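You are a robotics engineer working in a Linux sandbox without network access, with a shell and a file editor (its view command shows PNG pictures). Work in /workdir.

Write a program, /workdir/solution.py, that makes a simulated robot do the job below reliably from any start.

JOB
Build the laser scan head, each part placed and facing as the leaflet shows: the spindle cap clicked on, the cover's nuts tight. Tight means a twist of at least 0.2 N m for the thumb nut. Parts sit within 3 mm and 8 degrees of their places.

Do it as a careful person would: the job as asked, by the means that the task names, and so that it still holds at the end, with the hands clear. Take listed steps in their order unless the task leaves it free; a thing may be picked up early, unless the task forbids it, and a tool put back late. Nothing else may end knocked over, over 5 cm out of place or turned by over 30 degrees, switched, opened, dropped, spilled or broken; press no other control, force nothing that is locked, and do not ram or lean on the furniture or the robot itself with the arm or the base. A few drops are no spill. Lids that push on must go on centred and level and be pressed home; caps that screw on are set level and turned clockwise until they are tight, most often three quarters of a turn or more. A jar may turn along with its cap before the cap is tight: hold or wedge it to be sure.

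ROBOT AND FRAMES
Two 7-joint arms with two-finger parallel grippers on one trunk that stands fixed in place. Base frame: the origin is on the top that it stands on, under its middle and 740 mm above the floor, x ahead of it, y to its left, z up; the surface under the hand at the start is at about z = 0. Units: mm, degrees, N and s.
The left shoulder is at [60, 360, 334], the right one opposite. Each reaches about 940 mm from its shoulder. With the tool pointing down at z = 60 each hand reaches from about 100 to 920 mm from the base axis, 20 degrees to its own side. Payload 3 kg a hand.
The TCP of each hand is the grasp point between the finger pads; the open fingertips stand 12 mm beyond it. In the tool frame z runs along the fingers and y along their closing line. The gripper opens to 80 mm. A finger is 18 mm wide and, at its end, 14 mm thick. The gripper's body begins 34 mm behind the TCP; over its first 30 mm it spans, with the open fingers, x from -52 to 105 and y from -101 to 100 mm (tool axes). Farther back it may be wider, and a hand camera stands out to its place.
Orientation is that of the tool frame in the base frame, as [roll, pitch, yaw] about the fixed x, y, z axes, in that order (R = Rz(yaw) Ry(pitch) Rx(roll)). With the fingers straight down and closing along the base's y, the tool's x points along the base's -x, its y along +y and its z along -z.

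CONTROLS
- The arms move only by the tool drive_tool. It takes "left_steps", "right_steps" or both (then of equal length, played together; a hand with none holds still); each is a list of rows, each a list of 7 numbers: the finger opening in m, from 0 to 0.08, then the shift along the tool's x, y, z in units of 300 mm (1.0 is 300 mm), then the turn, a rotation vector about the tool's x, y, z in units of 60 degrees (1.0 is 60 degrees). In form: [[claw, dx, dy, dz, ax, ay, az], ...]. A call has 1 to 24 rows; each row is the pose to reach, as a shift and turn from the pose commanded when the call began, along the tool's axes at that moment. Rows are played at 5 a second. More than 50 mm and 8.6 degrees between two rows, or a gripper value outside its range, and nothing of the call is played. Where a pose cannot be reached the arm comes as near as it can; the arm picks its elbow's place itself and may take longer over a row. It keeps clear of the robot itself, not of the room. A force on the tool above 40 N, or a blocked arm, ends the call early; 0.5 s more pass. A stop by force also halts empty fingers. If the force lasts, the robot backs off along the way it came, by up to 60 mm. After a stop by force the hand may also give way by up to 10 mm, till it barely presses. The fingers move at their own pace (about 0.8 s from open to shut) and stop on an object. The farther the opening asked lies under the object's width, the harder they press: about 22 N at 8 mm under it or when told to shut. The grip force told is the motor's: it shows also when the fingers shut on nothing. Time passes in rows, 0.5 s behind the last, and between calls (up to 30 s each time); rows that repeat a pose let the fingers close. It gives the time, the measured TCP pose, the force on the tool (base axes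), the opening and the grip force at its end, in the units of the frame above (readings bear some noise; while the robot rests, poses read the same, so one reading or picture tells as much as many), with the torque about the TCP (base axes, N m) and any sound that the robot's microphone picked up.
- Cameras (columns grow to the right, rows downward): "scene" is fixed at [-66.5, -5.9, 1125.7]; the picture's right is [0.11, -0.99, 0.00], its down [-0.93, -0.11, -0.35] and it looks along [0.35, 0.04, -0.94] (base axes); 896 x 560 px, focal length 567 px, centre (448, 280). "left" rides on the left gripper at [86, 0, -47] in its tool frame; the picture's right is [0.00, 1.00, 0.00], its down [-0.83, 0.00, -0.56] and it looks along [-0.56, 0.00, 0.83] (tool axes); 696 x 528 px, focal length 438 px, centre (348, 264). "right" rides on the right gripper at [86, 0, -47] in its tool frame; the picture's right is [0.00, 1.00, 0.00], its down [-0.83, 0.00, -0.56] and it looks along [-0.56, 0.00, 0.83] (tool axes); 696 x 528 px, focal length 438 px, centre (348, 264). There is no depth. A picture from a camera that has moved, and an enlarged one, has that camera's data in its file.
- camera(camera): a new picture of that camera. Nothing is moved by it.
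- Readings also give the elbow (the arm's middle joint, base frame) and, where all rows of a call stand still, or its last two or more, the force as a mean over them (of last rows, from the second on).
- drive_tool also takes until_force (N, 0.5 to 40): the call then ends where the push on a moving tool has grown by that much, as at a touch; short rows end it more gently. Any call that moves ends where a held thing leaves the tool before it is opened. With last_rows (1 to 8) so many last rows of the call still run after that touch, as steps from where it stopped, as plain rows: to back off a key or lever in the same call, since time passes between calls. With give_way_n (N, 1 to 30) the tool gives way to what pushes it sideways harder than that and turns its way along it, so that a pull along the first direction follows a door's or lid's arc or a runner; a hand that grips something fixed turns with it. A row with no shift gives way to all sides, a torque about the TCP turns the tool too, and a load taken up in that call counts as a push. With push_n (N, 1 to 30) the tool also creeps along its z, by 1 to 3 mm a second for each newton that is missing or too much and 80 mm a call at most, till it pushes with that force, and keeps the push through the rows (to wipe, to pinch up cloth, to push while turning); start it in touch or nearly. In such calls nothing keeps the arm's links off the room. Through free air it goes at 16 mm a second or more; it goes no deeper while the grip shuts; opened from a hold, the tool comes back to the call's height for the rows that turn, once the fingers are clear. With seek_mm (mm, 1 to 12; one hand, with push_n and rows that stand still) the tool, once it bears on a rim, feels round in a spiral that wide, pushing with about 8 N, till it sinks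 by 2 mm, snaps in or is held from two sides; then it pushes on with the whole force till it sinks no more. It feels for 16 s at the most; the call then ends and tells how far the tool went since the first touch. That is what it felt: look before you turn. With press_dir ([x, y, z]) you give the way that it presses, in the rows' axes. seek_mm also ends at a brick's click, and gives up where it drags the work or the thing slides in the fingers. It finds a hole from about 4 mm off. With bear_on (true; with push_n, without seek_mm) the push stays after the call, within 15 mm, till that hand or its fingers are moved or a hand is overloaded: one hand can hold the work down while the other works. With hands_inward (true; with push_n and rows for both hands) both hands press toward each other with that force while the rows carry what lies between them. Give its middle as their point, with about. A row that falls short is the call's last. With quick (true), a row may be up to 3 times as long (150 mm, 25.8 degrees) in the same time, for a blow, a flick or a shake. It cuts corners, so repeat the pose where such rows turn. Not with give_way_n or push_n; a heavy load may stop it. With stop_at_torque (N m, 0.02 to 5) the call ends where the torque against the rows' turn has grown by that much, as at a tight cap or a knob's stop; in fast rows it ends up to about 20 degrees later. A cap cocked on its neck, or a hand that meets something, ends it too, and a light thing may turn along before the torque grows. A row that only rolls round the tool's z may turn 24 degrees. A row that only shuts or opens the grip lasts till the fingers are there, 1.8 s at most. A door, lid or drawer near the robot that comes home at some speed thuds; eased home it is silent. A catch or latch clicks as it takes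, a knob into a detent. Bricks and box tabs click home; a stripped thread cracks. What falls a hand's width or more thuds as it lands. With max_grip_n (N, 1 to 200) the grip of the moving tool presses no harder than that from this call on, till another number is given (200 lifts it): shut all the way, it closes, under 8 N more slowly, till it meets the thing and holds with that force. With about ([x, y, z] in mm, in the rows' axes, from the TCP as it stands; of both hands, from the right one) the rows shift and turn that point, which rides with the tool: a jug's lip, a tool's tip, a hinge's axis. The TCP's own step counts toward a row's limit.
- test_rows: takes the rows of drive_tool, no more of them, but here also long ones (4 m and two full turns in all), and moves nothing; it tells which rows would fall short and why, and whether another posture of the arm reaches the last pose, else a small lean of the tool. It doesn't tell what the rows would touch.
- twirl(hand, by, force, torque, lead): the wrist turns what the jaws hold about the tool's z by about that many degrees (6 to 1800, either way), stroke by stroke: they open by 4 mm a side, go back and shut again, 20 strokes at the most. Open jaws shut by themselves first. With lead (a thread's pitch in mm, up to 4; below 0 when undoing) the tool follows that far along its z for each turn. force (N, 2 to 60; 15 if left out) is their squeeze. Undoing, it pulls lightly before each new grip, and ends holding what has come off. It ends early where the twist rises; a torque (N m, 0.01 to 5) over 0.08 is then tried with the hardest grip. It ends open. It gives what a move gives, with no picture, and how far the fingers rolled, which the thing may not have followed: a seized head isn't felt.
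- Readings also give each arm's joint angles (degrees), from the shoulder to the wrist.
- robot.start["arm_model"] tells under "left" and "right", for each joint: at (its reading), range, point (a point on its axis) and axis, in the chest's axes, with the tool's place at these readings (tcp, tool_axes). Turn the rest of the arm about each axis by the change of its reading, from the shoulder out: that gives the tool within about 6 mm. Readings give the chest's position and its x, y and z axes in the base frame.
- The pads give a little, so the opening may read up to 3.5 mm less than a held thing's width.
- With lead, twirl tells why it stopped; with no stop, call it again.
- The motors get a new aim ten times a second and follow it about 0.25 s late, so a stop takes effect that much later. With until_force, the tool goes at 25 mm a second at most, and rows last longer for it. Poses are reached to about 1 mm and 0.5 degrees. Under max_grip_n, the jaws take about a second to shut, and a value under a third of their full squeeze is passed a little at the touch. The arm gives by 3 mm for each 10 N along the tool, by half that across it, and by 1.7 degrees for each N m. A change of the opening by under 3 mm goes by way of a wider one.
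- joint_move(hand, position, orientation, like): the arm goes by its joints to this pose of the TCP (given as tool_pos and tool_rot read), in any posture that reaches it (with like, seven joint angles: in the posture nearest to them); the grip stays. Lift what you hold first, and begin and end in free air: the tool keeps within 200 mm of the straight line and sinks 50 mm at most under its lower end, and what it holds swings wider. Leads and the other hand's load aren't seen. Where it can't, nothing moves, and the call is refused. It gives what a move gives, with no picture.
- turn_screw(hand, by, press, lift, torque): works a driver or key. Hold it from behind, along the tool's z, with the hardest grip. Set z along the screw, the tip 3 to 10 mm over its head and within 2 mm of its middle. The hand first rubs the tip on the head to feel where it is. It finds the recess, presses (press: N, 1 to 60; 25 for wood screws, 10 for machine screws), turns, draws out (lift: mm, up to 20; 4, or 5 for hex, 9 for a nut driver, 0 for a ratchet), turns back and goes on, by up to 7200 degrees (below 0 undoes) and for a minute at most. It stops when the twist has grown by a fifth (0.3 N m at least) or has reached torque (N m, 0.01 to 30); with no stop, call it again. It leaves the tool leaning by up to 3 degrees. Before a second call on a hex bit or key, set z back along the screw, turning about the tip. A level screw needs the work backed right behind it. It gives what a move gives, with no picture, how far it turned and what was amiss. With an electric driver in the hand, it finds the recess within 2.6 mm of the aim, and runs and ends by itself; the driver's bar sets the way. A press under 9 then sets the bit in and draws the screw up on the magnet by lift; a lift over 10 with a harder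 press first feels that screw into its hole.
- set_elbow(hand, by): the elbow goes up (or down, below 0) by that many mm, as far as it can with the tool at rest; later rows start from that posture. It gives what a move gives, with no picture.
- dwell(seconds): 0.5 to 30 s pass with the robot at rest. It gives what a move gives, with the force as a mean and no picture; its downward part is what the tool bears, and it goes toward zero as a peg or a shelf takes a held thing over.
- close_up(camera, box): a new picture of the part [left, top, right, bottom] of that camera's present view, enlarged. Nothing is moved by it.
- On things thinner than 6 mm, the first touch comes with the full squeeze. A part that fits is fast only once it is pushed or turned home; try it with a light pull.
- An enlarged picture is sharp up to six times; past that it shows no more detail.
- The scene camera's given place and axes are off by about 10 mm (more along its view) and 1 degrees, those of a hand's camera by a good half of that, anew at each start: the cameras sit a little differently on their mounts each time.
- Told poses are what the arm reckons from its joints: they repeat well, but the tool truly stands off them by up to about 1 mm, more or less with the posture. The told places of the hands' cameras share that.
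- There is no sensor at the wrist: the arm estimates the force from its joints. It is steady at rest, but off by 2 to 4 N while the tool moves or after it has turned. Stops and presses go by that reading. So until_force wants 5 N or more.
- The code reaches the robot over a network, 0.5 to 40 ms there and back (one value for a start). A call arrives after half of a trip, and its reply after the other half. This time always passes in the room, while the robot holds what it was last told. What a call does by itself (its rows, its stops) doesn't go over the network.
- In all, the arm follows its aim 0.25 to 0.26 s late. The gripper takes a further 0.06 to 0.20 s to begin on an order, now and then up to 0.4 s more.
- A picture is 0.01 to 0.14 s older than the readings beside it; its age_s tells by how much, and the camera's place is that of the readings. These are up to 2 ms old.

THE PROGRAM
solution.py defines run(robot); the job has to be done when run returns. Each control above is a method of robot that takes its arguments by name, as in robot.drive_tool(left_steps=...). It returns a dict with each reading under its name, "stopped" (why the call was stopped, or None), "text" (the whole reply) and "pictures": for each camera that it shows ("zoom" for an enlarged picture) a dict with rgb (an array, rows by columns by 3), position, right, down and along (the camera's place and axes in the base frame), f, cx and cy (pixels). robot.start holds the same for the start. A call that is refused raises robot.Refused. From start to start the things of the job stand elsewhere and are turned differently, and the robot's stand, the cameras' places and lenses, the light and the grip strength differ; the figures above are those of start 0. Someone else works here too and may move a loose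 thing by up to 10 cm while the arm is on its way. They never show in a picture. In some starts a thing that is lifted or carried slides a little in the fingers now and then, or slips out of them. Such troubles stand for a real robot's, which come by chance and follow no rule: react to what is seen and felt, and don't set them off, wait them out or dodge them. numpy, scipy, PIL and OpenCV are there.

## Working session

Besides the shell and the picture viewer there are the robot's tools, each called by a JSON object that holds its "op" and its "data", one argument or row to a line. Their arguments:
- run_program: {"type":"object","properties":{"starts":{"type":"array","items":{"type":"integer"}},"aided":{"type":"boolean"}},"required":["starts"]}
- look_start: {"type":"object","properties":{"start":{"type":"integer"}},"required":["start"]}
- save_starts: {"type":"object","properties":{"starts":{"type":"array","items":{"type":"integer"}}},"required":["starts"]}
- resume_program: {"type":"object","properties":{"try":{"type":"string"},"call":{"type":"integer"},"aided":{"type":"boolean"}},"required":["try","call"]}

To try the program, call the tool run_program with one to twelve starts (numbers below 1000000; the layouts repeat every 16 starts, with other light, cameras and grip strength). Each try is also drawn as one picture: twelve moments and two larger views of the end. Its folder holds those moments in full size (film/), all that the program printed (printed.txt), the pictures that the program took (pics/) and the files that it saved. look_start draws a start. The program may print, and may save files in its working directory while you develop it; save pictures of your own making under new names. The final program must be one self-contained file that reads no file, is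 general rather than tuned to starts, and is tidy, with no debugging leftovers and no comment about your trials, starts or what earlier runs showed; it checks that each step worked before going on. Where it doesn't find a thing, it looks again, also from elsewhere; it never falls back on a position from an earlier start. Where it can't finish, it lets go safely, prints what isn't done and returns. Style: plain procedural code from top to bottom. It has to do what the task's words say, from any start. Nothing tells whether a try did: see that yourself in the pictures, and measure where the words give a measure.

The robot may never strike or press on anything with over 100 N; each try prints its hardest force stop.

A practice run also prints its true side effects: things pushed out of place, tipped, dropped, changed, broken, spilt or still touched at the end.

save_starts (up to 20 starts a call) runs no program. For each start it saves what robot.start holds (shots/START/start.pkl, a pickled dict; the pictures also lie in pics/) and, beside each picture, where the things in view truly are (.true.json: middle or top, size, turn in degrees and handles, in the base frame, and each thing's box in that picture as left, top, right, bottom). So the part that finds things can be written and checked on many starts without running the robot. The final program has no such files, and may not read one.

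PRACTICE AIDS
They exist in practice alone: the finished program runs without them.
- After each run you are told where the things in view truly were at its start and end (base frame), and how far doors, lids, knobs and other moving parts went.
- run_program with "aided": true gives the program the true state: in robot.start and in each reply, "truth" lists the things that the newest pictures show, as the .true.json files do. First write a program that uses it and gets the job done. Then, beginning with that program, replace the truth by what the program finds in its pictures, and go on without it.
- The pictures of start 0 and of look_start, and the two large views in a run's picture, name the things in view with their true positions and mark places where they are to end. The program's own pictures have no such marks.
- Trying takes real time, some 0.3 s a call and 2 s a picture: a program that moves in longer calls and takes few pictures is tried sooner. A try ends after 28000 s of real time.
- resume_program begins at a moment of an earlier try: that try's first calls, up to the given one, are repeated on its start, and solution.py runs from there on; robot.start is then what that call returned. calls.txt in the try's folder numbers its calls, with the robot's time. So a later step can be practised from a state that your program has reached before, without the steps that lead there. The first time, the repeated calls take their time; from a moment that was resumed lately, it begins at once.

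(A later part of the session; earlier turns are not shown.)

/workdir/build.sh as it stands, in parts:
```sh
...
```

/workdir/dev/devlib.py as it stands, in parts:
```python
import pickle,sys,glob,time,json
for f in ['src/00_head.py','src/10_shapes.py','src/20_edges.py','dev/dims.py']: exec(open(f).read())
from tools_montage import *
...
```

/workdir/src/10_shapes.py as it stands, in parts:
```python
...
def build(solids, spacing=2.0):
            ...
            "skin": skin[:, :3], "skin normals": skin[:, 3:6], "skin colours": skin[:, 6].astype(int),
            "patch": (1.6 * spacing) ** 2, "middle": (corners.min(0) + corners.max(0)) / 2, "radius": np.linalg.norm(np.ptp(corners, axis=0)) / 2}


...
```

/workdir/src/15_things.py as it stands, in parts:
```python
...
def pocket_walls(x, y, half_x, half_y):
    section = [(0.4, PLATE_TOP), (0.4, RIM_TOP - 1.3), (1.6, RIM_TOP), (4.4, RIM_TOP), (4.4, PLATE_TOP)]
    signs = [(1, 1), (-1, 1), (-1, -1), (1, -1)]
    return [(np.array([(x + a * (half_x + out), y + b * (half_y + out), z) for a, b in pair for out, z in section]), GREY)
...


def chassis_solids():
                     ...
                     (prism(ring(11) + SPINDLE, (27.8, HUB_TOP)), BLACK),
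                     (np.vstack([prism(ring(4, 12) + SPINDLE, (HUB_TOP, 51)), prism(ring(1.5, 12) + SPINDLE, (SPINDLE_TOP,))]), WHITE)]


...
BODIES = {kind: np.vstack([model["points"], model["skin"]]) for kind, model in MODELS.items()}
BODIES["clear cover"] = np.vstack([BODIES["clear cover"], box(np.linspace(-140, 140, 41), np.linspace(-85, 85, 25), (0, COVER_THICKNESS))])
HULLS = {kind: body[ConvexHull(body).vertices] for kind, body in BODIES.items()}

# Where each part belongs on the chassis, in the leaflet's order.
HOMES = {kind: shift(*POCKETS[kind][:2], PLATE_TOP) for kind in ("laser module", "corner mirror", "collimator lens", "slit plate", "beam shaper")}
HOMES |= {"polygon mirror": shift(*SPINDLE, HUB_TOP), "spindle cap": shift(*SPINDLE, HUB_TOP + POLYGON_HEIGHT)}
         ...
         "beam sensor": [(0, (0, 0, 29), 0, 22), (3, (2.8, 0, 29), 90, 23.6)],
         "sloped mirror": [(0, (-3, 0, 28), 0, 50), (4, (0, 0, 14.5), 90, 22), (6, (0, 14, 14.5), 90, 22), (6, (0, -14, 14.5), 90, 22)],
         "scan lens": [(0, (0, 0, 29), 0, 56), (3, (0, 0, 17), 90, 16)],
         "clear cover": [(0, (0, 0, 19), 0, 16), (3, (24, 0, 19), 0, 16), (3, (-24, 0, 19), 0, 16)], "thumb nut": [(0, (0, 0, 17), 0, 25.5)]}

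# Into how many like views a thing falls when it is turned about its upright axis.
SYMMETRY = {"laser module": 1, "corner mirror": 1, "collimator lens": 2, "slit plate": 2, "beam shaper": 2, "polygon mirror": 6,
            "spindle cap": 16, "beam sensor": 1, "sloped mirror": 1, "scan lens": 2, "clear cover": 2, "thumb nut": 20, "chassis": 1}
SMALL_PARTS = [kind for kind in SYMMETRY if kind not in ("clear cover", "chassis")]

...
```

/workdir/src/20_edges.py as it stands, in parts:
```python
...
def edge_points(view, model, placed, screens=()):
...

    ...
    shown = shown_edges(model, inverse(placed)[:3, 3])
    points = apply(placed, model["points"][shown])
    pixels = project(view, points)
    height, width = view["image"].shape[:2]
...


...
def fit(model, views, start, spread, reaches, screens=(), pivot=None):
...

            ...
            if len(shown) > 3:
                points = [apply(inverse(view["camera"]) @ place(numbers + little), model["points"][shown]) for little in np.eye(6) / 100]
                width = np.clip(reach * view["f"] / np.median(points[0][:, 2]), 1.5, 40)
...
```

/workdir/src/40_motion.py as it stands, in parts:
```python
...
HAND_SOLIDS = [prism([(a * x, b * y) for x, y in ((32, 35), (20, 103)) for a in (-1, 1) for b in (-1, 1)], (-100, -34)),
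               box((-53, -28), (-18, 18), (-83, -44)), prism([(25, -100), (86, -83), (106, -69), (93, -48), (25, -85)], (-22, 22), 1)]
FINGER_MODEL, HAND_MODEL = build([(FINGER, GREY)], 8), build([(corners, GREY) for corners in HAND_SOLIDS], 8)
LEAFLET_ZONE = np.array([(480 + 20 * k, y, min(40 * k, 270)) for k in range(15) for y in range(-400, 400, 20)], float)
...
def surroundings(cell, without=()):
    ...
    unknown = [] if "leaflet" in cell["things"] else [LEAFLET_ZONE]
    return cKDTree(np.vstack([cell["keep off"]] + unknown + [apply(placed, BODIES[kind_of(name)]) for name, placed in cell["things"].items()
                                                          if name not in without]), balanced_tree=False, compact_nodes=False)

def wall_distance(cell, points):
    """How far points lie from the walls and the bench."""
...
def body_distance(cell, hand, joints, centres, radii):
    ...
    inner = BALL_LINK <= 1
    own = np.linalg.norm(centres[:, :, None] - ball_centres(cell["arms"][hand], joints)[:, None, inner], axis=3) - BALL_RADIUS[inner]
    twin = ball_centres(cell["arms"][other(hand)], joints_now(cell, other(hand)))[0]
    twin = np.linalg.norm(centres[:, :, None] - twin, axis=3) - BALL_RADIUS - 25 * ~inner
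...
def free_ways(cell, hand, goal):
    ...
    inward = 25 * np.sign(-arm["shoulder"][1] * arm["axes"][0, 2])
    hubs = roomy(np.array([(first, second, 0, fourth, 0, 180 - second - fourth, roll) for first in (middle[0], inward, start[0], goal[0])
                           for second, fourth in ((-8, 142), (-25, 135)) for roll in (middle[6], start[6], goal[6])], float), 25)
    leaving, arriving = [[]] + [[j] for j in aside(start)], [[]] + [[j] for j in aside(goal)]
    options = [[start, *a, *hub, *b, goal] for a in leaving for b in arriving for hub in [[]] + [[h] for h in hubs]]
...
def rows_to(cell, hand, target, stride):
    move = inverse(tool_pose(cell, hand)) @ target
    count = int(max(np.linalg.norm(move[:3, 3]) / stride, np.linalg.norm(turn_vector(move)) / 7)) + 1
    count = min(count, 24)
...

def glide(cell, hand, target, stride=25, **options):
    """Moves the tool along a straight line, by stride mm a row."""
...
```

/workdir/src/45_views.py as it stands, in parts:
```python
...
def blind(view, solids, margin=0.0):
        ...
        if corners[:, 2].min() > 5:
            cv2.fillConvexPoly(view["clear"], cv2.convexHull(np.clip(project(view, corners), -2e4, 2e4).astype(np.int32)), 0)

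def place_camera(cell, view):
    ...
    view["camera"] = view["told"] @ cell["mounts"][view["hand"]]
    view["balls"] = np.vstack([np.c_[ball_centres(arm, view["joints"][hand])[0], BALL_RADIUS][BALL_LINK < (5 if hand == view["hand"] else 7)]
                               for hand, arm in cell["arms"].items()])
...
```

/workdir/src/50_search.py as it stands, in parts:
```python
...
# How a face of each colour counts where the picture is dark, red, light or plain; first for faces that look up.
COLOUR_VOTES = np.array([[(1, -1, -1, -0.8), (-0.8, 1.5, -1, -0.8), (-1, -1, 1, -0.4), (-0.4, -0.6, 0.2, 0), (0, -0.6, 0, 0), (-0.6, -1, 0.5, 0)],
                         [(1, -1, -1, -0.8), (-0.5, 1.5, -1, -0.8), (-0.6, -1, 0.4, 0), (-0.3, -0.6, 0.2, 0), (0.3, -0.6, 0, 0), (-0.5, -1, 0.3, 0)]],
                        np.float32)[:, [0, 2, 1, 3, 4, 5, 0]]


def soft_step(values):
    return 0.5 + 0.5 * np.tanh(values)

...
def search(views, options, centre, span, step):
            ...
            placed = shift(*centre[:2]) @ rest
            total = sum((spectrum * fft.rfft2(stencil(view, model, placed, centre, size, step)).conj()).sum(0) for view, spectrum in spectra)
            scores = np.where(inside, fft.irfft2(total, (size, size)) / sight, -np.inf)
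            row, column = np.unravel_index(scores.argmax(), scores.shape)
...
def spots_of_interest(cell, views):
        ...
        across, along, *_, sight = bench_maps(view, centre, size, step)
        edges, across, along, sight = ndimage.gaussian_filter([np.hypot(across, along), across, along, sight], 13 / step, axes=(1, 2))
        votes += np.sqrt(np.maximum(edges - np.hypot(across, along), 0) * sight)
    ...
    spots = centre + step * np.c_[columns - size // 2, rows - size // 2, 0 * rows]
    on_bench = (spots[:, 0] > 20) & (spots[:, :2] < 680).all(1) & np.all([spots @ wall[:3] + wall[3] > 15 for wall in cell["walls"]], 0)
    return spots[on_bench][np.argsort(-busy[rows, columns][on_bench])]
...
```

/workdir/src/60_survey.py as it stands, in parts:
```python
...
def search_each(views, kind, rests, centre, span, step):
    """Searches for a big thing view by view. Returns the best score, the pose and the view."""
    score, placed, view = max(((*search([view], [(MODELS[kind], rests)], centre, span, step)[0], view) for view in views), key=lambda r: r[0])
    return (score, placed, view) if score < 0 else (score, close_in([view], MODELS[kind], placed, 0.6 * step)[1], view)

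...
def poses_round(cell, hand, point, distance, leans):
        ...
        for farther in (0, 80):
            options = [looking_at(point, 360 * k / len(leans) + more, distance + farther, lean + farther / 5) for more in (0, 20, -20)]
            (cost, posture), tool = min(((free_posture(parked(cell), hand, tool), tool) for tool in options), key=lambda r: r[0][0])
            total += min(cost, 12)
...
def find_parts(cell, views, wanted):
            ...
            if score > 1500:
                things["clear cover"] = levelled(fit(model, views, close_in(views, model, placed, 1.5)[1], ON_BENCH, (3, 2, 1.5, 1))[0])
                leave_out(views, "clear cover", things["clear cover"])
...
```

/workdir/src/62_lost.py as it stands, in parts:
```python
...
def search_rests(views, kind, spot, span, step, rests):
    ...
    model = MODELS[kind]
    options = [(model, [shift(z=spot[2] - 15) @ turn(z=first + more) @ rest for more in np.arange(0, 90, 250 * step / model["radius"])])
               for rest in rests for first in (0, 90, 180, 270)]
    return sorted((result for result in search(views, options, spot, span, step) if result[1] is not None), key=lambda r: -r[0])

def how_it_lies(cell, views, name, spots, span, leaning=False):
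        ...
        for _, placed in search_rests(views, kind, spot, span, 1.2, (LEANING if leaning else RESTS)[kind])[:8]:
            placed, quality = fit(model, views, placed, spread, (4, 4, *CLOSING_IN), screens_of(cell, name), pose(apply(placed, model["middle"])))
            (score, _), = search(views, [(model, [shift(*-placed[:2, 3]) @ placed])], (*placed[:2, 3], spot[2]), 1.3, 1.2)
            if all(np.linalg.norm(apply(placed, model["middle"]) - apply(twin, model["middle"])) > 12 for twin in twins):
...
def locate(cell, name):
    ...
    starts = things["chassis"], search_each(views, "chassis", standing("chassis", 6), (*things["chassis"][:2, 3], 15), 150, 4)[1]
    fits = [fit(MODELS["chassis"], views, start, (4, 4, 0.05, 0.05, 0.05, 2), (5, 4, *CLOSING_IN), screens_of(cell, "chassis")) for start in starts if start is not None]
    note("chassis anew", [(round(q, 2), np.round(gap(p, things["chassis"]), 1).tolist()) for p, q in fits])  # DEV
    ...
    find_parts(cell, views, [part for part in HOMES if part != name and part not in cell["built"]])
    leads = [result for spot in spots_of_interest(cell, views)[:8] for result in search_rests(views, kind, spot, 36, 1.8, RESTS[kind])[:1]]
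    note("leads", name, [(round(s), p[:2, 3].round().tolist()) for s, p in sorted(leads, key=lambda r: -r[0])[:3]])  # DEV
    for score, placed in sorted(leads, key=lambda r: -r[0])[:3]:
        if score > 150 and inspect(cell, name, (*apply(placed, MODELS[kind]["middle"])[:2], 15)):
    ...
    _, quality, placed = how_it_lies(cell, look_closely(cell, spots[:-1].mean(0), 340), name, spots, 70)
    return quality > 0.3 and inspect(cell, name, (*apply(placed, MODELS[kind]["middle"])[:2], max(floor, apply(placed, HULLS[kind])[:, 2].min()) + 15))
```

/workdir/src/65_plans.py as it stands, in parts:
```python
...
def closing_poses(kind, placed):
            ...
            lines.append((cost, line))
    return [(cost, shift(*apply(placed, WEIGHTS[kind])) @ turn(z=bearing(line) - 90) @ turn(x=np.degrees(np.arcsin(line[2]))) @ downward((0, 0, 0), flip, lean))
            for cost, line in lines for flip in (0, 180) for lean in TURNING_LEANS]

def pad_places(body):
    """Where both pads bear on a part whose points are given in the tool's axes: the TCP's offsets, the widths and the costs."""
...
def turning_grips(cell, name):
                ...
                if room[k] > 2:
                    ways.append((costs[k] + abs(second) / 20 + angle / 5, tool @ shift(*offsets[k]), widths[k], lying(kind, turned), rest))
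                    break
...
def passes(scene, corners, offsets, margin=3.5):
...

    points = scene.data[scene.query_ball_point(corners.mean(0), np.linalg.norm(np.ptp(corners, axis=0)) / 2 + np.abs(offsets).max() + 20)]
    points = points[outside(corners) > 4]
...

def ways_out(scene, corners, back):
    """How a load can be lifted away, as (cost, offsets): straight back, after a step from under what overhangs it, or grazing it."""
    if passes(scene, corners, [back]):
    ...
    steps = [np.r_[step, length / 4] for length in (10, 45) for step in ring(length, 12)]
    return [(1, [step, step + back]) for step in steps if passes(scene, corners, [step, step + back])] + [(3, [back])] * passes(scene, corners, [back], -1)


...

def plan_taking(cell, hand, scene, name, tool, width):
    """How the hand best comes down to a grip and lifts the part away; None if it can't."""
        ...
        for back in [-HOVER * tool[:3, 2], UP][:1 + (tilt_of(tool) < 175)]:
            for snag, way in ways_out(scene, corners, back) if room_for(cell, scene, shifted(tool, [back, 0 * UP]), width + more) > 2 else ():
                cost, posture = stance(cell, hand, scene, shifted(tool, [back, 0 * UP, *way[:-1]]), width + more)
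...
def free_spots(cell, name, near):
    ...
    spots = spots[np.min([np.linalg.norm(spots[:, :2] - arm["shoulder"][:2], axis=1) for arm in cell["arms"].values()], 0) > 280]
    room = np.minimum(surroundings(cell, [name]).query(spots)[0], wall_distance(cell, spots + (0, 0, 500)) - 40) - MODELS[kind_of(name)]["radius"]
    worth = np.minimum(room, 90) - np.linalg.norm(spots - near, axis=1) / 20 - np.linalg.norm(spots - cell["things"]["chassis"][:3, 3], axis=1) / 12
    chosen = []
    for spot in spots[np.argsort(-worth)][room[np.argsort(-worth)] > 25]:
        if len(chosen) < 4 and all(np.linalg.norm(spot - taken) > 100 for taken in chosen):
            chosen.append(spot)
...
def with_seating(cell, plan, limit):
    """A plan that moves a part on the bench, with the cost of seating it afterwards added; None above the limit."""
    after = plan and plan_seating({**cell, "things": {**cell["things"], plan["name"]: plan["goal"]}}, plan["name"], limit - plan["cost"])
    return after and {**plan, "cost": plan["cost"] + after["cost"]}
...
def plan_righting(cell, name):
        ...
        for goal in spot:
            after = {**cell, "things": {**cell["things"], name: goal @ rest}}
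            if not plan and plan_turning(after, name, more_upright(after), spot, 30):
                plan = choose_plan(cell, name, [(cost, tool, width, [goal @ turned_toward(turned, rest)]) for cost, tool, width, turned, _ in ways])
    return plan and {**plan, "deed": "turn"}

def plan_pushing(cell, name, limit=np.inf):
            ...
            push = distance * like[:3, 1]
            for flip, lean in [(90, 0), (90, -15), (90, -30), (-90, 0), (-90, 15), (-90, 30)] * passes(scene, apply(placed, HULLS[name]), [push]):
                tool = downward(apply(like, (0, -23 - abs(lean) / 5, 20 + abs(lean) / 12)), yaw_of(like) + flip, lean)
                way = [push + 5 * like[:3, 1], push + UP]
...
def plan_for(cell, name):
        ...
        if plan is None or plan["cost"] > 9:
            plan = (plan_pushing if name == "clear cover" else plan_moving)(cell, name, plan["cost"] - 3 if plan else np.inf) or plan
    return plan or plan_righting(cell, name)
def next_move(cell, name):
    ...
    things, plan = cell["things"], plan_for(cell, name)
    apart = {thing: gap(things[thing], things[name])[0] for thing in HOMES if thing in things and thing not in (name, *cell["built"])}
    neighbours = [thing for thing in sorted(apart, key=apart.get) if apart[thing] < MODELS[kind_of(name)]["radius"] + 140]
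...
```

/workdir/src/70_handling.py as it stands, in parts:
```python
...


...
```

```bash
cd /workdir && ./build.sh final && cp solution.py /tmp/pre.py && cat > /tmp/e3.py <<'E'
exec(open('/workdir/dev/edit.py').read())
sub('10_shapes.py','''            "patch": (1.6 * spacing) ** 2, "middle": (corners.min(0) + corners.max(0)) / 2, "radius": np.linalg''','''            "patch": (1.6 * spacing) ** 2, "middle": (corners.min(0) + corners.max(0)) / 2,
            "radius": np.linalg''')
sub('15_things.py','''(HUB_TOP, 51)), prism(''','''(HUB_TOP, 51)),
                                 prism(''')
sub('15_things.py','''np.vstack([BODIES["clear cover"], box(''','''np.vstack([BODIES["clear cover"],
                                   box(''')
sub('15_things.py','''PLATE_TOP) for kind in ("laser module",''','''PLATE_TOP)
         for kind in ("laser module",''')
sub('15_things.py','''(4, (0, 0, 14.5), 90, 22), (6,''','''(4, (0, 0, 14.5), 90, 22),
                           (6,''')
sub('15_things.py','''0, 16)], "thumb nut"''','''0, 16)],
         "thumb nut"''')
sub('15_things.py','''"beam shaper": 2, "polygon mirror": 6,
            "spindle cap": 16, "beam sensor": 1, "sloped mirror": 1, "scan lens": 2, "clear cover"''','''"beam shaper": 2,
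            "polygon mirror": 6, "spindle cap": 16, "beam sensor": 1, "sloped mirror": 1, "scan lens": 2,
            "clear cover"''')
sub('20_edges.py','''model["points"][shown]) for little''','''model["points"][shown])
                          for little''')
sub('40_motion.py','''(-83, -44)), prism(''','''(-83, -44)),
               prism(''')
between('40_motion.py','    return cKDTree(np.vstack(','def wall_distance','''    known = [apply(placed, BODIES[kind_of(name)]) for name, placed in cell["things"].items() if name not in without]
    return cKDTree(np.vstack([cell["keep off"], *unknown, *known]), balanced_tree=False, compact_nodes=False)


''')
sub('40_motion.py','''    own = np.linalg.norm(centres[:, :, None] - ball_centres(cell["arms"][hand], joints)[:, None, inner], axis=3) - BALL_RADIUS[inner]
''','''    own = ball_centres(cell["arms"][hand], joints)[:, None, inner]
    own = np.linalg.norm(centres[:, :, None] - own, axis=3) - BALL_RADIUS[inner]
''')
sub('40_motion.py','''180 - second - fourth, roll) for first in (middle[0], inward, start[0], goal[0])
                           for second, fourth in ((-8, 142), (-25, 135)) for roll''','''180 - second - fourth, roll)
                           for first in (middle[0], inward, start[0], goal[0]) for second, fourth in ((-8, 142), (-25, 135))
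                           for roll''')
between('40_motion.py','    count = int(max(np.linalg.norm(move','def glide(','''    along, about = move[:3, 3], turn_vector(move)
    count = min(24, int(max(np.linalg.norm(along) / stride, np.linalg.norm(about) / 7)) + 1)
    return [[cell["opening"][hand] / 1000, *(along * k / count / 300).tolist(), *(about * k / count / 60).tolist()]
            for k in range(1, count + 1)]


''')
between('45_views.py','    view["balls"] = ','    view["clear"]','''    balls = {hand: np.c_[ball_centres(arm, view["joints"][hand])[0], BALL_RADIUS] for hand, arm in cell["arms"].items()}
    view["balls"] = np.vstack([balls[hand][BALL_LINK < (5 if hand == view["hand"] else 7)] for hand in HANDS])
    fingers = [(FINGER_MODEL, view["tool"] @ turn(z=side) @ shift(y=view["width"] / 2)) for side in (0, 180)]
    view["screens"] = [(cell["stand"], np.eye(4)), *fingers]
''')
between('50_search.py','COLOUR_VOTES = ','def soft_step','''COLOUR_VOTES = np.array([
    [(1, -1, -1, -0.8), (-0.8, 1.5, -1, -0.8), (-1, -1, 1, -0.4), (-0.4, -0.6, 0.2, 0), (0, -0.6, 0, 0), (-0.6, -1, 0.5, 0)],
    [(1, -1, -1, -0.8), (-0.5, 1.5, -1, -0.8), (-0.6, -1, 0.4, 0), (-0.3, -0.6, 0.2, 0), (0.3, -0.6, 0, 0), (-0.5, -1, 0.3, 0)]],
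    np.float32)[:, [0, 2, 1, 3, 4, 5, 0]]


''')
sub('50_search.py','''.conj()).sum(0) for view, spectrum in spectra)''','''.conj()).sum(0)
                        for view, spectrum in spectra)''')
sub('50_search.py','''        edges, across, along, sight = ndimage.gaussian_filter([np.hypot(across, along), across, along, sight], 13''','''        layers = [np.hypot(across, along), across, along, sight]
        edges, across, along, sight = ndimage.gaussian_filter(layers, 13''')
sub('50_search.py','''.all(1) & np.all([spots @ wall''','''.all(1)
    on_bench &= np.all([spots @ wall''')
sub('60_survey.py','''    score, placed, view = max(((*search([view], [(MODELS[kind], rests)], centre, span, step)[0], view) for view in views), key=lambda r: r[0])
''','''    results = [(*search([view], [(MODELS[kind], rests)], centre, span, step)[0], view) for view in views]
    score, placed, view = max(results, key=lambda r: r[0])
''')
sub('60_survey.py','''lean + farther / 5) for more in''','''lean + farther / 5)
                       for more in''')
sub('60_survey.py','''                things["clear cover"] = levelled(fit(model, views, close_in(views, model, placed, 1.5)[1], ON_BENCH''','''                placed = close_in(views, model, placed, 1.5)[1]
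                things["clear cover"] = levelled(fit(model, views, placed, ON_BENCH''')
between('62_lost.py','    options = [(model, [shift(z=spot[2] - 15)','    return sorted(','''    quarter = np.arange(0, 90, 250 * step / model["radius"])
    options = [(model, [shift(z=spot[2] - 15) @ turn(z=first + more) @ rest for more in quarter])
               for rest in rests for first in (0, 90, 180, 270)]
''')
sub('62_lost.py','''            placed, quality = fit(model, views, placed, spread, (4, 4, *CLOSING_IN), screens_of(cell, name), pose(apply(placed, model["middle"])))
''','''            middle = pose(apply(placed, model["middle"]))
            placed, quality = fit(model, views, placed, spread, (4, 4, *CLOSING_IN), screens_of(cell, name), middle)
''')
sub('62_lost.py','''screens_of(cell, "chassis")) for start in starts''','''screens_of(cell, "chassis"))
            for start in starts''')
sub('62_lost.py','''    leads = [result for spot in spots_of_interest(cell, views)[:8] for result in search_rests(views, kind, spot, 36, 1.8, RESTS[kind])[:1]]
''','''    leads = [result for spot in spots_of_interest(cell, views)[:8]
             for result in search_rests(views, kind, spot, 36, 1.8, RESTS[kind])[:1]]
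''')
sub('62_lost.py','''    return quality > 0.3 and inspect(cell, name, (*apply(placed, MODELS[kind]["middle"])[:2], max(floor, apply(placed, HULLS[kind])[:, 2].min()) + 15))''','''    if quality <= 0.3:
        return False
    floor = max(floor, apply(placed, HULLS[kind])[:, 2].min())
    return inspect(cell, name, (*apply(placed, MODELS[kind]["middle"])[:2], floor + 15))''')
between('65_plans.py','    return [(cost, shift(*apply(placed, WEIGHTS[kind])) @ turn(z=bearing(line)','def pad_places','''    weight = shift(*apply(placed, WEIGHTS[kind]))
    frames = [(cost, weight @ turn(z=bearing(line) - 90) @ turn(x=np.degrees(np.arcsin(line[2])))) for cost, line in lines]
    return [(cost, frame @ downward((0, 0, 0), flip, lean)) for cost, frame in frames for flip in (0, 180) for lean in TURNING_LEANS]


''')
sub('65_plans.py','''                    ways.append((costs[k] + abs(second) / 20 + angle / 5, tool @''','''                    total = costs[k] + abs(second) / 20 + angle / 5
                    ways.append((total, tool @''')
between('65_plans.py','    points = scene.data[scene.query_ball_point(corners.mean(0)','def ways_out(','''    radius = np.linalg.norm(np.ptp(corners, axis=0)) / 2 + np.abs(offsets).max() + 20
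    points = scene.data[scene.query_ball_point(corners.mean(0), radius)]
    points = points[outside(corners) > 4]
    legs = zip([np.zeros(3), *offsets], offsets)
    return all(outside(np.vstack([corners + a, corners + b])).min(initial=9) > margin for a, b in legs)


''')
sub('65_plans.py','''How a load can be lifted away, as (cost, offsets): straight back, after a step from under what overhangs it, or grazing it.''','''How a load can be lifted away, as (cost, offsets): straight back, after a step from under an overhang, or grazing it.''')
sub('65_plans.py','''    return [(1, [step, step + back]) for step in steps if passes(scene, corners, [step, step + back])] + [(3, [back])] * passes(scene, corners, [back], -1)
''','''    stepping = [(1, [step, step + back]) for step in steps if passes(scene, corners, [step, step + back])]
    return stepping + [(3, [back])] * passes(scene, corners, [back], -1)
''')
between('65_plans.py','            for snag, way in ways_out(','    return None\n\n\ndef choose_plan','''            if room_for(cell, scene, shifted(tool, [back, 0 * UP]), width + more) <= 2:
                continue
            for snag, way in ways_out(scene, corners, back):
                cost, posture = stance(cell, hand, scene, shifted(tool, [back, 0 * UP, *way[:-1]]), width + more)
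                if np.isfinite(cost):
                    return {"cost": cost + snag + max(OPEN_BY) - more, "hand": hand, "name": name, "posture": posture,
                            "grip": inverse(cell["things"][name]) @ tool, "width": width, "opening": width + more,
                            "back": back, "way": way}
''')
between('65_plans.py','    room = np.minimum(surroundings(cell, [name]).query(spots)','    chosen = []','''    room = np.minimum(surroundings(cell, [name]).query(spots)[0], wall_distance(cell, spots + (0, 0, 500)) - 40)
    room -= MODELS[kind_of(name)]["radius"]
    to_chassis = np.linalg.norm(spots - cell["things"]["chassis"][:3, 3], axis=1)
    worth = np.minimum(room, 90) - np.linalg.norm(spots - near, axis=1) / 20 - to_chassis / 12
''')
sub('65_plans.py','''    after = plan and plan_seating({**cell, "things": {**cell["things"], plan["name"]: plan["goal"]}}, plan["name"], limit - plan["cost"])''','''    after = plan and plan_seating(with_moved(cell, plan["name"], plan["goal"]), plan["name"], limit - plan["cost"])''')
sub('65_plans.py','''def plan_taking(''','''def with_moved(cell, name, placed):
    """The cell as it will be when a part has been moved to this pose."""
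    return {**cell, "things": {**cell["things"], name: placed}}


def plan_taking(''')
sub('65_plans.py','''after = {**cell, "things": {**cell["things"], name: goal @ rest}}''','''after = with_moved(cell, name, goal @ rest)''')
sub('65_plans.py','''[goal @ turned_toward(turned, rest)]) for cost''','''[goal @ turned_toward(turned, rest)])
                                                for cost''')
sub('65_plans.py','''            for flip, lean in [(90, 0), (90, -15), (90, -30), (-90, 0), (-90, 15), (-90, 30)] * passes(scene, apply(placed, HULLS[name]), [push]):
''','''            if not passes(scene, apply(placed, HULLS[name]), [push]):
                continue
            for flip, lean in ((90, 0), (90, -15), (90, -30), (-90, 0), (-90, 15), (-90, 30)):
''')
sub('65_plans.py','''            plan = (plan_pushing if name == "clear cover" else plan_moving)(cell, name, plan''','''            plan_easing = plan_pushing if name == "clear cover" else plan_moving
            plan = plan_easing(cell, name, plan''')
between('65_plans.py','    apart = {thing','        plan = next(filter(None, (plan_moving','''    loose = [thing for thing in HOMES if thing in things and thing not in (name, *cell["built"])]
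    apart = {thing: gap(things[thing], things[name])[0] for thing in loose}
    neighbours = [thing for thing in sorted(apart, key=apart.get) if apart[thing] < MODELS[kind_of(name)]["radius"] + 140]
    cleared = {**cell, "things": {thing: things[thing] for thing in things if thing not in neighbours}}
    if plan is None and neighbours and plan_for(cleared, name):
''')
between('70_handling.py','    model, upright = MODELS[kind]','        if better > quality + 0.08','''    model, upright, hiding = MODELS[kind], tilt_of(expected) < 4, screens_of(cell, name)
    yaws = np.arange(0, 360 / SYMMETRY[kind], 200 / model["radius"]) if upright else (-7, 0, 7)
    rests = [turn(z=yaw) @ shift(*-expected[:2, 3]) @ expected for yaw in yaws]
    middle = (*expected[:2, 3], 15 + max(0, apply(expected, HULLS[kind])[:, 2].min() - 2))
    (score, found), = search([view], [(model, rests)], middle, 20, 1.2)
    placed, quality = fit(model, [view], expected, (2.5, 2.5, 0.7, 0.05, 0.05, 4), CLOSING_IN, hiding, pose(expected[:3, 3]))
    if score > 0:
        moved, better = fit(model, [view], found, (4, 4, 0.7, 0.05, 0.05, 8), CLOSING_IN, hiding, pose(found[:3, 3]))
''')
between('70_handling.py','        slid, better = max((fit(','        if better > quality + 0.15','''        starts = [tool @ nudge((x, 0, z, 0, angle, 0)) @ hold for x in (-4, 0, 4) for z in (0, 5) for angle in (-8, 0, 8)]
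        slid, better = max((fit(model, views, start, (2, 0.5, 2, 0.4, 4, 0.8), CLOSING_IN, hiding, tool) for start in starts),
                           key=lambda r: r[1])
''')
sub('70_handling.py','''turn(z=angle))), 0) for end in ends]''','''turn(z=angle))), 0)
            for end in ends]''')
sub('70_handling.py','''        options = {"stride": 22} if rolled + forth - start < free else {"stride": 7, "stop_at_torque": 0.35 if rolled < 2600 else 0.28}
''','''        feeling = {"stride": 7, "stop_at_torque": 0.35 if rolled < 2600 else 0.28}
        options = {"stride": 22} if rolled + forth - start < free else feeling
''')
sub('70_handling.py','''        placed, quality = fit(MODELS[kind_of(name)], views, things[name], (1.5, 1.5, 1, 1, 1, 2), CLOSING_IN, screens_of(cell, name))
''','''        model = MODELS[kind_of(name)]
        placed, quality = fit(model, views, things[name], (1.5, 1.5, 1, 1, 1, 2), CLOSING_IN, screens_of(cell, name))
''')
E
python /tmp/e3.py && ./build.sh final && python dev/lint.py && cp solution.py /tmp/post.py && cat > /tmp/cmp.py <<'E'
import sys,pickle,cv2,numpy as np,time
which,run=sys.argv[1:3]
G={}; exec(compile(open(f'/tmp/{which}.py').read(),which,'exec'),G)
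f=open(f'/workdir/runs/{run}/log.pkl','rb'); log=[]
while True:
    try: log+=pickle.load(f)
    except EOFError: break
def unpack(r):
    r=dict(r); r['pictures']={k:dict(p,rgb=cv2.imdecode(p['rgb'],cv2.IMREAD_UNCHANGED)) for k,p in r['pictures'].items()}; return r
class Refused(Exception): pass
out=[]
class R:
    Refused=Refused; k=1; start=unpack(log[0][2])
    def __getattr__(s,name):
        def control(**a):
            n,_,r=log[s.k]
            if n!=name: raise SystemExit(f'diverged at {s.k}: {name} vs {n}')
            s.k+=1; out.append((name,a))
            if isinstance(r,str): raise Refused(r)
            return unpack(r)
        return control
try: G['run'](R())
finally: pickle.dump(out,open(f'/tmp/{which}.pkl','wb')); print(which,len(out),len(log))
E
(python /tmp/cmp.py pre 031_start103 & python /tmp/cmp.py post 031_start103; wait); python -c "
import pickle;a,b=[pickle.load(open(f'/tmp/{w}.pkl','rb')) for w in('pre','post')];print(len(a),len(b),a==b)"
```

```text
1971 solution.py
2023 solution.py
longest [131, 131, 131, 131, 131, 132, 132, 132, 132, 133] 0
post 402 506
pre 402 506
402 402 Truediverged at 403: camera vs drive_tool
diverged at 403: camera vs drive_tool
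```

```bash
cd /workdir && cat dev/t_drop.py | head -40; (python /tmp/cmp.py pre 031_start102 & python /tmp/cmp.py post 031_start102; wait); python -c "
import pickle;a,b=[pickle.load(open(f'/tmp/{w}.pkl','rb')) for w in('pre','post')];print(len(a),len(b),a==b)"
```

```text
"""offline: random rest poses on the chassis; is there a plan?"""
exec(open('/workdir/dev/lib.py').read())
def height_map(cell):
    H=np.zeros((500,500),np.float32); C=cell['things']['chassis']
    X,Y=np.meshgrid(np.arange(500)-250.,np.arange(500)-250.,indexing='ij')
    for name in ['chassis']+cell['built']:
        P=inverse(C)@cell['things'][name]
        solids=MODELS[kind_of(name)]['solids']+([box((-140,140),(-85,85),(0,4))] if name=='clear cover' else [])
        for c in solids:
            E=ConvexHull(apply(P,c)).equations; lo=np.floor(apply(P,c).min(0)).astype(int)+249; hi=np.ceil(apply(P,c).max(0)).astype(int)+252
            s=np.s_[lo[0]:hi[0],lo[1]:hi[1]]; v=X[s][...,None]*E[:,0]+Y[s][...,None]*E[:,1]+E[:,3]-0.3
            up=E[:,2]>1e-6; dn=E[:,2]<-1e-6; side=~up&~dn
            top=(-v[...,up]/E[up,2]).min(-1); bot=(-v[...,dn]/E[dn,2]).max(-1); ok=(top>=bot)&(v[...,side]<=0).all(-1)
            H[s]=np.maximum(H[s],np.where(ok,top,0))
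    return H
def drop(cell,name,H,rng,xy):
    kind=kind_of(name); B=BODIES[kind]-WEIGHTS[kind]
    R=(turn(z=rng.uniform(0,360))@turn(*rng.normal(0,1,3)*(50,50,0))); p=np.array(xy,float)
    def h(R,p):
        q=B@R[:3,:3].T; return (ndimage.map_coordinates(H,(q[:,:2]+p+250).T,order=1)-q[:,2]).max()
    z=h(R,p)
    for k in range(1500):
        s=10**rng.uniform(-1,0); R2=turn(*rng.normal(0,5*s,3))@R; p2=p+rng.normal(0,1.2*s,2); z2=h(R2,p2)
        if z2<z-0.12*np.linalg.norm(p2-p): R,p,z=R2,p2,z2
    return cell['things']['chassis']@shift(*p,z)@R@shift(*-WEIGHTS[kind])
if __name__=='__main__':
    rng=np.random.default_rng(int(sys.argv[1])); names=list(HOMES); out=[]
    runs=['028_start64/ck_57','028_start65/ck_57','028_start66/ck_57','028_start67/ck_57','028_start69/ck_57','028_start71/ck_57','028_start75/ck_57','028_start77/ck_57','028_start78/ck_57','028_start79/ck_57']
    runs=[sorted(glob.glob('/workdir/runs/'+r.split('/')[0]+'/ck_*.pkl'),key=lambda f:int(f.split('ck_')[1][:-4]))[0] for r in runs]
    for trial in range(int(sys.argv[2])):
        run=runs[rng.integers(len(runs))]; cell=restore(None,run); k=trial%12; k+=k>=10; name=names[k]
        cell['built']=names[:k]; set_chassis(cell,cell['things']['chassis']); H=height_map(cell)
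        xy=HOMES[name][:2,3]+rng.normal(0,30,2) if rng.random()<.5 else rng.uniform((-130,-80),(130,80))
        P=drop(cell,name,H,rng,np.clip(xy,(-130,-80),(130,80))); cell['things'][name]=level(P,P[2,3]) if tilt_of(P)<4 else P
        t0=time.time(); p=next_move(cell,name); L=inverse(cell['things']['chassis'])@P
        print(run.split('/')[-2],name,apply(L,WEIGHTS[kind_of(name)]).round(),'tilt',round(tilt_of(P)),'->',p and (p['name']==name,p['deed'],round(float(p['cost']),1),round(float(p['opening']-p['width'])),round(tilt_of(p['goal']))),f'{time.time()-t0:.0f}s',flush=True)
        if not p: out.append((run,name,P))
    pickle.dump(out,open(f'/tmp/drops{sys.argv[1]}.pkl','wb'))
post 358 761
pre 358 761
358 358 Truediverged at 359: drive_tool vs camera
diverged at 359: drive_tool vs camera
```

```bash
cd /workdir && timeout 500 python dev/t_drop.py 77 12 2>&1 | tail -14; ./build.sh dev
```

```text
028_start64 laser module [-73. -28.  37.] tilt 26 -> (True, 'seat', 7.8, 11, 0) 0s
Traceback (most recent call last):
  File "/workdir/dev/t_drop.py", line 34, in <module>
    P=drop(cell,name,H,rng,np.clip(xy,(-130,-80),(130,80))); cell['things'][name]=level(P,P[2,3]) if tilt_of(P)<4 else P
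                                                                                  ^^^^^
NameError: name 'level' is not defined. Did you mean: 'eval'?
2124 solution.py
```

{"op": "run_program", "data": {
  "starts": [104,105,107,108,109,110,111,114]
}}

```text
start 104: the program ran to its end; ended at 917 s after 619 calls; force stops 0; side effects: none; picture: runs/032_start104/film.png
truly, at the start (base frame, mm): scan head chassis middle [291.0, 32.0, 36.0], turned 0.0 degrees; laser module middle [423.0, 174.0, 21.0], turned -40.0 degrees; collimator lens middle [322.0, 425.0, 21.0], turned -151.0 degrees; slit plate middle [409.0, 297.0, 21.0], turned 142.0 degrees; corner mirror middle [487.0, 241.0, 20.0], turned 126.0 degrees; scan lens middle [342.0, 261.0, 18.0], turned 65.0 degrees; sloped mirror middle [350.0, 551.0, 18.0], turned -16.0 degrees; beam sensor middle [229.0, 365.0, 16.0], turned 20.0 degrees; polygon mirror middle [535.0, 379.0, 7.0], turned -81.0 degrees; clear cover middle [241.0, -286.0, 12.0], turned -82.0 degrees; spindle cap middle [158.0, 444.0, 8.0], turned 163.0 degrees; thumb nut middle [481.0, 46.0, 9.0], turned -106.0 degrees; leaflet middle [646.0, 118.0, 133.0], turned -86.0 degrees
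truly, at the end (base frame, mm): scan head chassis middle [291.0, 32.0, 36.0], turned 0.0 degrees; laser module middle [209.0, 82.0, 35.0], turned 0.0 degrees; collimator lens middle [259.0, 82.0, 35.0], turned 180.0 degrees; slit plate middle [297.0, 82.0, 35.0], turned 180.0 degrees; beam shaper middle [335.0, 82.0, 32.0], turned -180.0 degrees; corner mirror middle [382.0, 82.0, 34.0], turned 0.0 degrees; scan lens middle [303.0, -3.0, 32.0], turned 0.0 degrees; sloped mirror middle [249.0, -4.0, 32.0], turned 0.0 degrees; beam sensor middle [200.0, -18.0, 30.0], turned 0.0 degrees; polygon mirror middle [372.0, -4.0, 39.0], turned -60.0 degrees; clear cover middle [291.0, 32.0, 74.0], turned 0.0 degrees; spindle cap middle [371.0, -4.0, 54.0], turned -174.0 degrees; thumb nut middle [163.0, 32.0, 75.0], turned 164.0 degrees; thumb nut middle [419.0, 32.0, 75.0], turned -140.0 degrees
The scan head is built.
cpu 165 calls 620 MB 377

start 105: the simulator could not run this start; take another

start 107: the program ran to its end; ended at 778 s after 474 calls; force stops 0; side effects: none; picture: runs/032_start107/film.png
truly, at the start (base frame, mm): scan head chassis middle [382.0, -46.0, 36.0], turned -118.0 degrees; laser module middle [420.0, 206.0, 21.0], turned 160.0 degrees; collimator lens middle [97.0, 72.0, 21.0], turned 35.0 degrees; slit plate middle [307.0, 254.0, 21.0], turned 70.0 degrees; beam shaper middle [175.0, 222.0, 18.0], turned -51.0 degrees; corner mirror middle [310.0, 404.0, 20.0], turned -103.0 degrees; scan lens middle [382.0, 279.0, 18.0], turned 3.0 degrees; sloped mirror middle [243.0, 198.0, 18.0], turned 10.0 degrees; beam sensor middle [323.0, 190.0, 16.0], turned -149.0 degrees; polygon mirror middle [167.0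, -30.0, 7.0], turned -134.0 degrees; clear cover middle [230.0, -416.0, 12.0], turned -80.0 degrees; spindle cap middle [241.0, 430.0, 8.0], turned -2.0 degrees; thumb nut middle [584.0, -429.0, 9.0], turned -127.0 degrees; thumb nut middle [549.0, -295.0, 9.0], turned -124.0 degrees; leaflet middle [664.0, -42.0, 133.0], turned -91.0 degrees
truly, at the end (base frame, mm): scan head chassis middle [381.0, -47.0, 36.0], turned -118.0 degrees; laser module middle [464.0, 4.0, 35.0], turned -118.0 degrees; collimator lens middle [440.0, -41.0, 35.0], turned -118.0 degrees; slit plate middle [423.0, -75.0, 35.0], turned 62.0 degrees; beam shaper middle [405.0, -109.0, 32.0], turned -118.0 degrees; corner mirror middle [384.0, -150.0, 34.0], turned -117.0 degrees; scan lens middle [344.0, -41.0, 32.0], turned 63.0 degrees; sloped mirror middle [369.0, 7.0, 32.0], turned -118.0 degrees; beam sensor middle [379.0, 57.0, 30.0], turned -118.0 degrees; polygon mirror middle [312.0, -101.0, 39.0], turned -118.0 degrees; clear cover middle [381.0, -47.0, 74.0], turned -117.0 degrees; spindle cap middle [312.0, -101.0, 54.0], turned 103.0 degrees; thumb nut middle [440.0, 67.0, 75.0], turned 123.0 degrees; thumb nut middle [322.0, -160.0, 75.0], turned 26.0 degrees
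The scan head is built.
cpu 168 calls 475 MB 341

start 108: the program ran to its end; ended at 784 s after 499 calls; force stops 0; side effects: none; picture: runs/032_start108/film.png
truly, at the start (base frame, mm): scan head chassis middle [298.0, -54.0, 36.0], turned -87.0 degrees; laser module middle [386.0, 141.0, 21.0], turned -16.0 degrees; collimator lens middle [309.0, 224.0, 21.0], turned 90.0 degrees; slit plate middle [410.0, 366.0, 21.0], turned -143.0 degrees; beam shaper middle [222.0, 399.0, 18.0], turned 85.0 degrees; corner mirror middle [456.0, 362.0, 20.0], turned -178.0 degrees; scan lens middle [266.0, 156.0, 18.0], turned -14.0 degrees; sloped mirror middle [211.0, 173.0, 18.0], turned -20.0 degrees; beam sensor middle [118.0, 85.0, 16.0], turned -8.0 degrees; polygon mirror middle [328.0, 311.0, 7.0], turned -16.0 degrees; clear cover middle [285.0, -381.0, 12.0], turned -80.0 degrees; spindle cap middle [459.0, 86.0, 8.0], turned -165.0 degrees; thumb nut middle [468.0, -381.0, 9.0], turned -47.0 degrees; thumb nut middle [92.0, -49.0, 9.0], turned -179.0 degrees; leaflet middle [590.0, -3.0, 133.0], turned -91.0 degrees
truly, at the end (base frame, mm): scan head chassis middle [297.0, -55.0, 36.0], turned -87.0 degrees; laser module middle [343.0, 30.0, 35.0], turned -87.0 degrees; collimator lens middle [345.0, -21.0, 35.0], turned 93.0 degrees; slit plate middle [346.0, -59.0, 35.0], turned 93.0 degrees; beam shaper middle [348.0, -96.0, 32.0], turned -87.0 degrees; corner mirror middle [351.0, -143.0, 34.0], turned -87.0 degrees; scan lens middle [261.0, -68.0, 32.0], turned 93.0 degrees; sloped mirror middle [259.0, -14.0, 32.0], turned -87.0 degrees; beam sensor middle [242.0, 34.0, 30.0], turned -88.0 degrees; polygon mirror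 middle [264.0, -136.0, 39.0], turned 33.0 degrees; clear cover middle [296.0, -56.0, 74.0], turned -87.0 degrees; spindle cap middle [264.0, -136.0, 54.0], turned -174.0 degrees; thumb nut middle [302.0, -183.0, 75.0], turned 68.0 degrees; thumb nut middle [291.0, 73.0, 75.0], turned 24.0 degrees
The scan head is built.
cpu 101 calls 500 MB 333

start 109: the program ran to its end; ended at 823 s after 485 calls; force stops 0; side effects: none; picture: runs/032_start109/film.png
truly, at the start (base frame, mm): scan head chassis middle [240.0, -181.0, 36.0], turned -6.0 degrees; laser module middle [411.0, 101.0, 21.0], turned -46.0 degrees; collimator lens middle [519.0, 340.0, 21.0], turned 154.0 degrees; slit plate middle [283.0, 307.0, 21.0], turned 59.0 degrees; beam shaper middle [217.0, 341.0, 18.0], turned 167.0 degrees; corner mirror middle [342.0, -26.0, 20.0], turned 55.0 degrees; scan lens middle [310.0, 126.0, 18.0], turned -137.0 degrees; sloped mirror middle [476.0, 211.0, 18.0], turned 169.0 degrees; beam sensor middle [248.0, 225.0, 16.0], turned 22.0 degrees; polygon mirror middle [169.0, 119.0, 7.0], turned -58.0 degrees; clear cover middle [241.0, -462.0, 12.0], turned 95.0 degrees; spindle cap middle [311.0, 368.0, 8.0], turned 120.0 degrees; thumb nut middle [457.0, -300.0, 9.0], turned 157.0 degrees; thumb nut middle [482.0, -169.0, 9.0], turned -101.0 degrees; leaflet middle [651.0, -92.0, 133.0], turned -86.0 degrees
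truly, at the end (base frame, mm): scan head chassis middle [240.0, -181.0, 36.0], turned -5.0 degrees; laser module middle [162.0, -123.0, 35.0], turned -6.0 degrees; collimator lens middle [213.0, -128.0, 35.0], turned -5.0 degrees; slit plate middle [252.0, -131.0, 35.0], turned -6.0 degrees; beam shaper middle [289.0, -135.0, 32.0], turned 175.0 degrees; corner mirror middle [335.0, -140.0, 34.0], turned -6.0 degrees; scan lens middle [249.0, -217.0, 32.0], turned 175.0 degrees; sloped mirror middle [195.0, -213.0, 32.0], turned -6.0 degrees; beam sensor middle [145.0, -222.0, 30.0], turned -6.0 degrees; polygon mirror middle [317.0, -224.0, 39.0], turned -65.0 degrees; clear cover middle [241.0, -181.0, 74.0], turned -6.0 degrees; spindle cap middle [317.0, -224.0, 55.0], turned 54.0 degrees; thumb nut middle [368.0, -193.0, 75.0], turned -70.0 degrees; thumb nut middle [113.0, -169.0, 75.0], turned -35.0 degrees
The scan head is built.
cpu 196 calls 486 MB 333

start 110: the program ran to its end; ended at 804 s after 494 calls; force stops 0; side effects: none; picture: runs/032_start110/film.png
truly, at the start (base frame, mm): scan head chassis middle [240.0, -67.0, 36.0], turned -107.0 degrees; laser module middle [277.0, 193.0, 21.0], turned -6.0 degrees; collimator lens middle [413.0, 86.0, 21.0], turned -101.0 degrees; slit plate middle [411.0, 212.0, 21.0], turned -25.0 degrees; beam shaper middle [204.0, 311.0, 18.0], turned 130.0 degrees; corner mirror middle [374.0, 336.0, 20.0], turned -135.0 degrees; scan lens middle [433.0, -48.0, 18.0], turned -29.0 degrees; sloped mirror middle [185.0, 133.0, 18.0], turned 87.0 degrees; beam sensor middle [337.0, 397.0, 16.0], turned 61.0 degrees; polygon mirror middle [499.0, 36.0, 7.0], turned 24.0 degrees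; clear cover middle [291.0, -424.0, 12.0], turned 112.0 degrees; spindle cap middle [119.0, 189.0, 8.0], turned 71.0 degrees; thumb nut middle [519.0, -275.0, 9.0], turned -150.0 degrees; thumb nut middle [582.0, -438.0, 9.0], turned -98.0 degrees; leaflet middle [666.0, -94.0, 133.0], turned -90.0 degrees
truly, at the end (base frame, mm): scan head chassis middle [239.0, -67.0, 36.0], turned -107.0 degrees; laser module middle [311.0, -2.0, 35.0], turned -106.0 degrees; collimator lens middle [297.0, -51.0, 35.0], turned -106.0 degrees; slit plate middle [286.0, -88.0, 35.0], turned -107.0 degrees; beam shaper middle [275.0, -124.0, 32.0], turned -107.0 degrees; corner mirror middle [262.0, -168.0, 34.0], turned -107.0 degrees; scan lens middle [201.0, -69.0, 32.0], turned -107.0 degrees; sloped mirror middle [217.0, -17.0, 32.0], turned -106.0 degrees; beam sensor middle [217.0, 34.0, 30.0], turned -107.0 degrees; polygon mirror middle [182.0, -134.0, 39.0], turned 14.0 degrees; clear cover middle [240.0, -68.0, 74.0], turned -107.0 degrees; spindle cap middle [182.0, -134.0, 55.0], turned -95.0 degrees; thumb nut middle [276.0, 55.0, 75.0], turned 57.0 degrees; thumb nut middle [203.0, -190.0, 75.0], turned 115.0 degrees
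The scan head is built.
cpu 123 calls 495 MB 333

start 111: the program ran to its end; ended at 813 s after 498 calls; force stops 2, the hardest at 40 N; side effects: none; picture: runs/032_start111/film.png
truly, at the start (base frame, mm): scan head chassis middle [228.0, -83.0, 36.0], turned -145.0 degrees; laser module middle [279.0, 187.0, 21.0], turned -122.0 degrees; collimator lens middle [438.0, -72.0, 21.0], turned 125.0 degrees; slit plate middle [152.0, 201.0, 21.0], turned 136.0 degrees; beam shaper middle [504.0, -129.0, 18.0], turned -66.0 degrees; corner mirror middle [227.0, 404.0, 20.0], turned -77.0 degrees; scan lens middle [420.0, -131.0, 18.0], turned 0.0 degrees; sloped mirror middle [371.0, 312.0, 18.0], turned -14.0 degrees; beam sensor middle [455.0, 292.0, 16.0], turned 107.0 degrees; polygon mirror middle [354.0, 221.0, 7.0], turned 41.0 degrees; clear cover middle [328.0, -455.0, 12.0], turned 127.0 degrees; spindle cap middle [183.0, 266.0, 8.0], turned 166.0 degrees; thumb nut middle [510.0, -192.0, 9.0], turned -83.0 degrees; thumb nut middle [524.0, -255.0, 9.0], turned 33.0 degrees; leaflet middle [662.0, -73.0, 133.0], turned -88.0 degrees
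truly, at the end (base frame, mm): scan head chassis middle [228.0, -83.0, 36.0], turned -144.0 degrees; laser module middle [325.0, -76.0, 35.0], turned -144.0 degrees; collimator lens middle [283.0, -105.0, 35.0], turned 35.0 degrees; slit plate middle [252.0, -127.0, 35.0], turned -144.0 degrees; beam shaper middle [221.0, -149.0, 32.0], turned -144.0 degrees; scan lens middle [197.0, -61.0, 32.0], turned -144.0 degrees; sloped mirror middle [241.0, -30.0, 32.0], turned -145.0 degrees; beam sensor middle [272.0, 10.0, 30.0], turned -144.0 degrees; polygon mirror middle [142.0, -100.0, 39.0], turned -24.0 degrees; clear cover middle [228.0, -83.0, 74.0], turned -144.0 degrees; spindle cap middle [142.0, -101.0, 54.0], turned 177.0 degrees; thumb nut middle [332.0, -9.0, 75.0], turned -123.0 degrees
The scan head is built.
cpu 132 calls 499 MB 333

start 114: the program ran to its end; ended at 931 s after 645 calls; force stops 6, the hardest at 40 N; side effects: none; picture: runs/032_start114/film.png
truly, at the start (base frame, mm): scan head chassis middle [275.0, -46.0, 36.0], turned 8.0 degrees; laser module middle [341.0, 438.0, 21.0], turned -67.0 degrees; collimator lens middle [471.0, 5.0, 21.0], turned -27.0 degrees; slit plate middle [329.0, 109.0, 21.0], turned 87.0 degrees; beam shaper middle [119.0, 93.0, 18.0], turned -57.0 degrees; corner mirror middle [547.0, 259.0, 20.0], turned -137.0 degrees; scan lens middle [436.0, 240.0, 18.0], turned -159.0 degrees; sloped mirror middle [247.0, 127.0, 18.0], turned -156.0 degrees; beam sensor middle [69.0, 142.0, 16.0], turned 85.0 degrees; polygon mirror middle [401.0, 161.0, 7.0], turned -15.0 degrees; clear cover middle [297.0, -364.0, 12.0], turned 151.0 degrees; spindle cap middle [186.0, 188.0,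 8.0], turned 152.0 degrees; thumb nut middle [591.0, -367.0, 9.0], turned -6.0 degrees; thumb nut middle [538.0, -358.0, 9.0], turned 77.0 degrees; leaflet middle [622.0, -97.0, 133.0], turned -88.0 degrees
truly, at the end (base frame, mm): scan head chassis middle [273.0, -50.0, 36.0], turned 9.0 degrees; laser module middle [183.0, -14.0, 35.0], turned 9.0 degrees; collimator lens middle [234.0, -6.0, 35.0], turned 9.0 degrees; slit plate middle [271.0, 1.0, 35.0], turned 9.0 degrees; beam shaper middle [308.0, 7.0, 32.0], turned -171.0 degrees; corner mirror middle [354.0, 14.0, 34.0], turned 9.0 degrees; scan lens middle [291.0, -83.0, 32.0], turned -170.0 degrees; sloped mirror middle [238.0, -92.0, 32.0], turned 9.0 degrees; beam sensor middle [192.0, -114.0, 30.0], turned 10.0 degrees; polygon mirror middle [358.0, -72.0, 39.0], turned 9.0 degrees; clear cover middle [273.0, -50.0, 74.0], turned -171.0 degrees; spindle cap middle [358.0, -72.0, 54.0], turned 127.0 degrees; thumb nut middle [400.0, -29.0, 75.0], turned -174.0 degrees; thumb nut middle [147.0, -70.0, 75.0], turned -77.0 degrees
The scan head is built.
cpu 160 calls 646 MB 377
```

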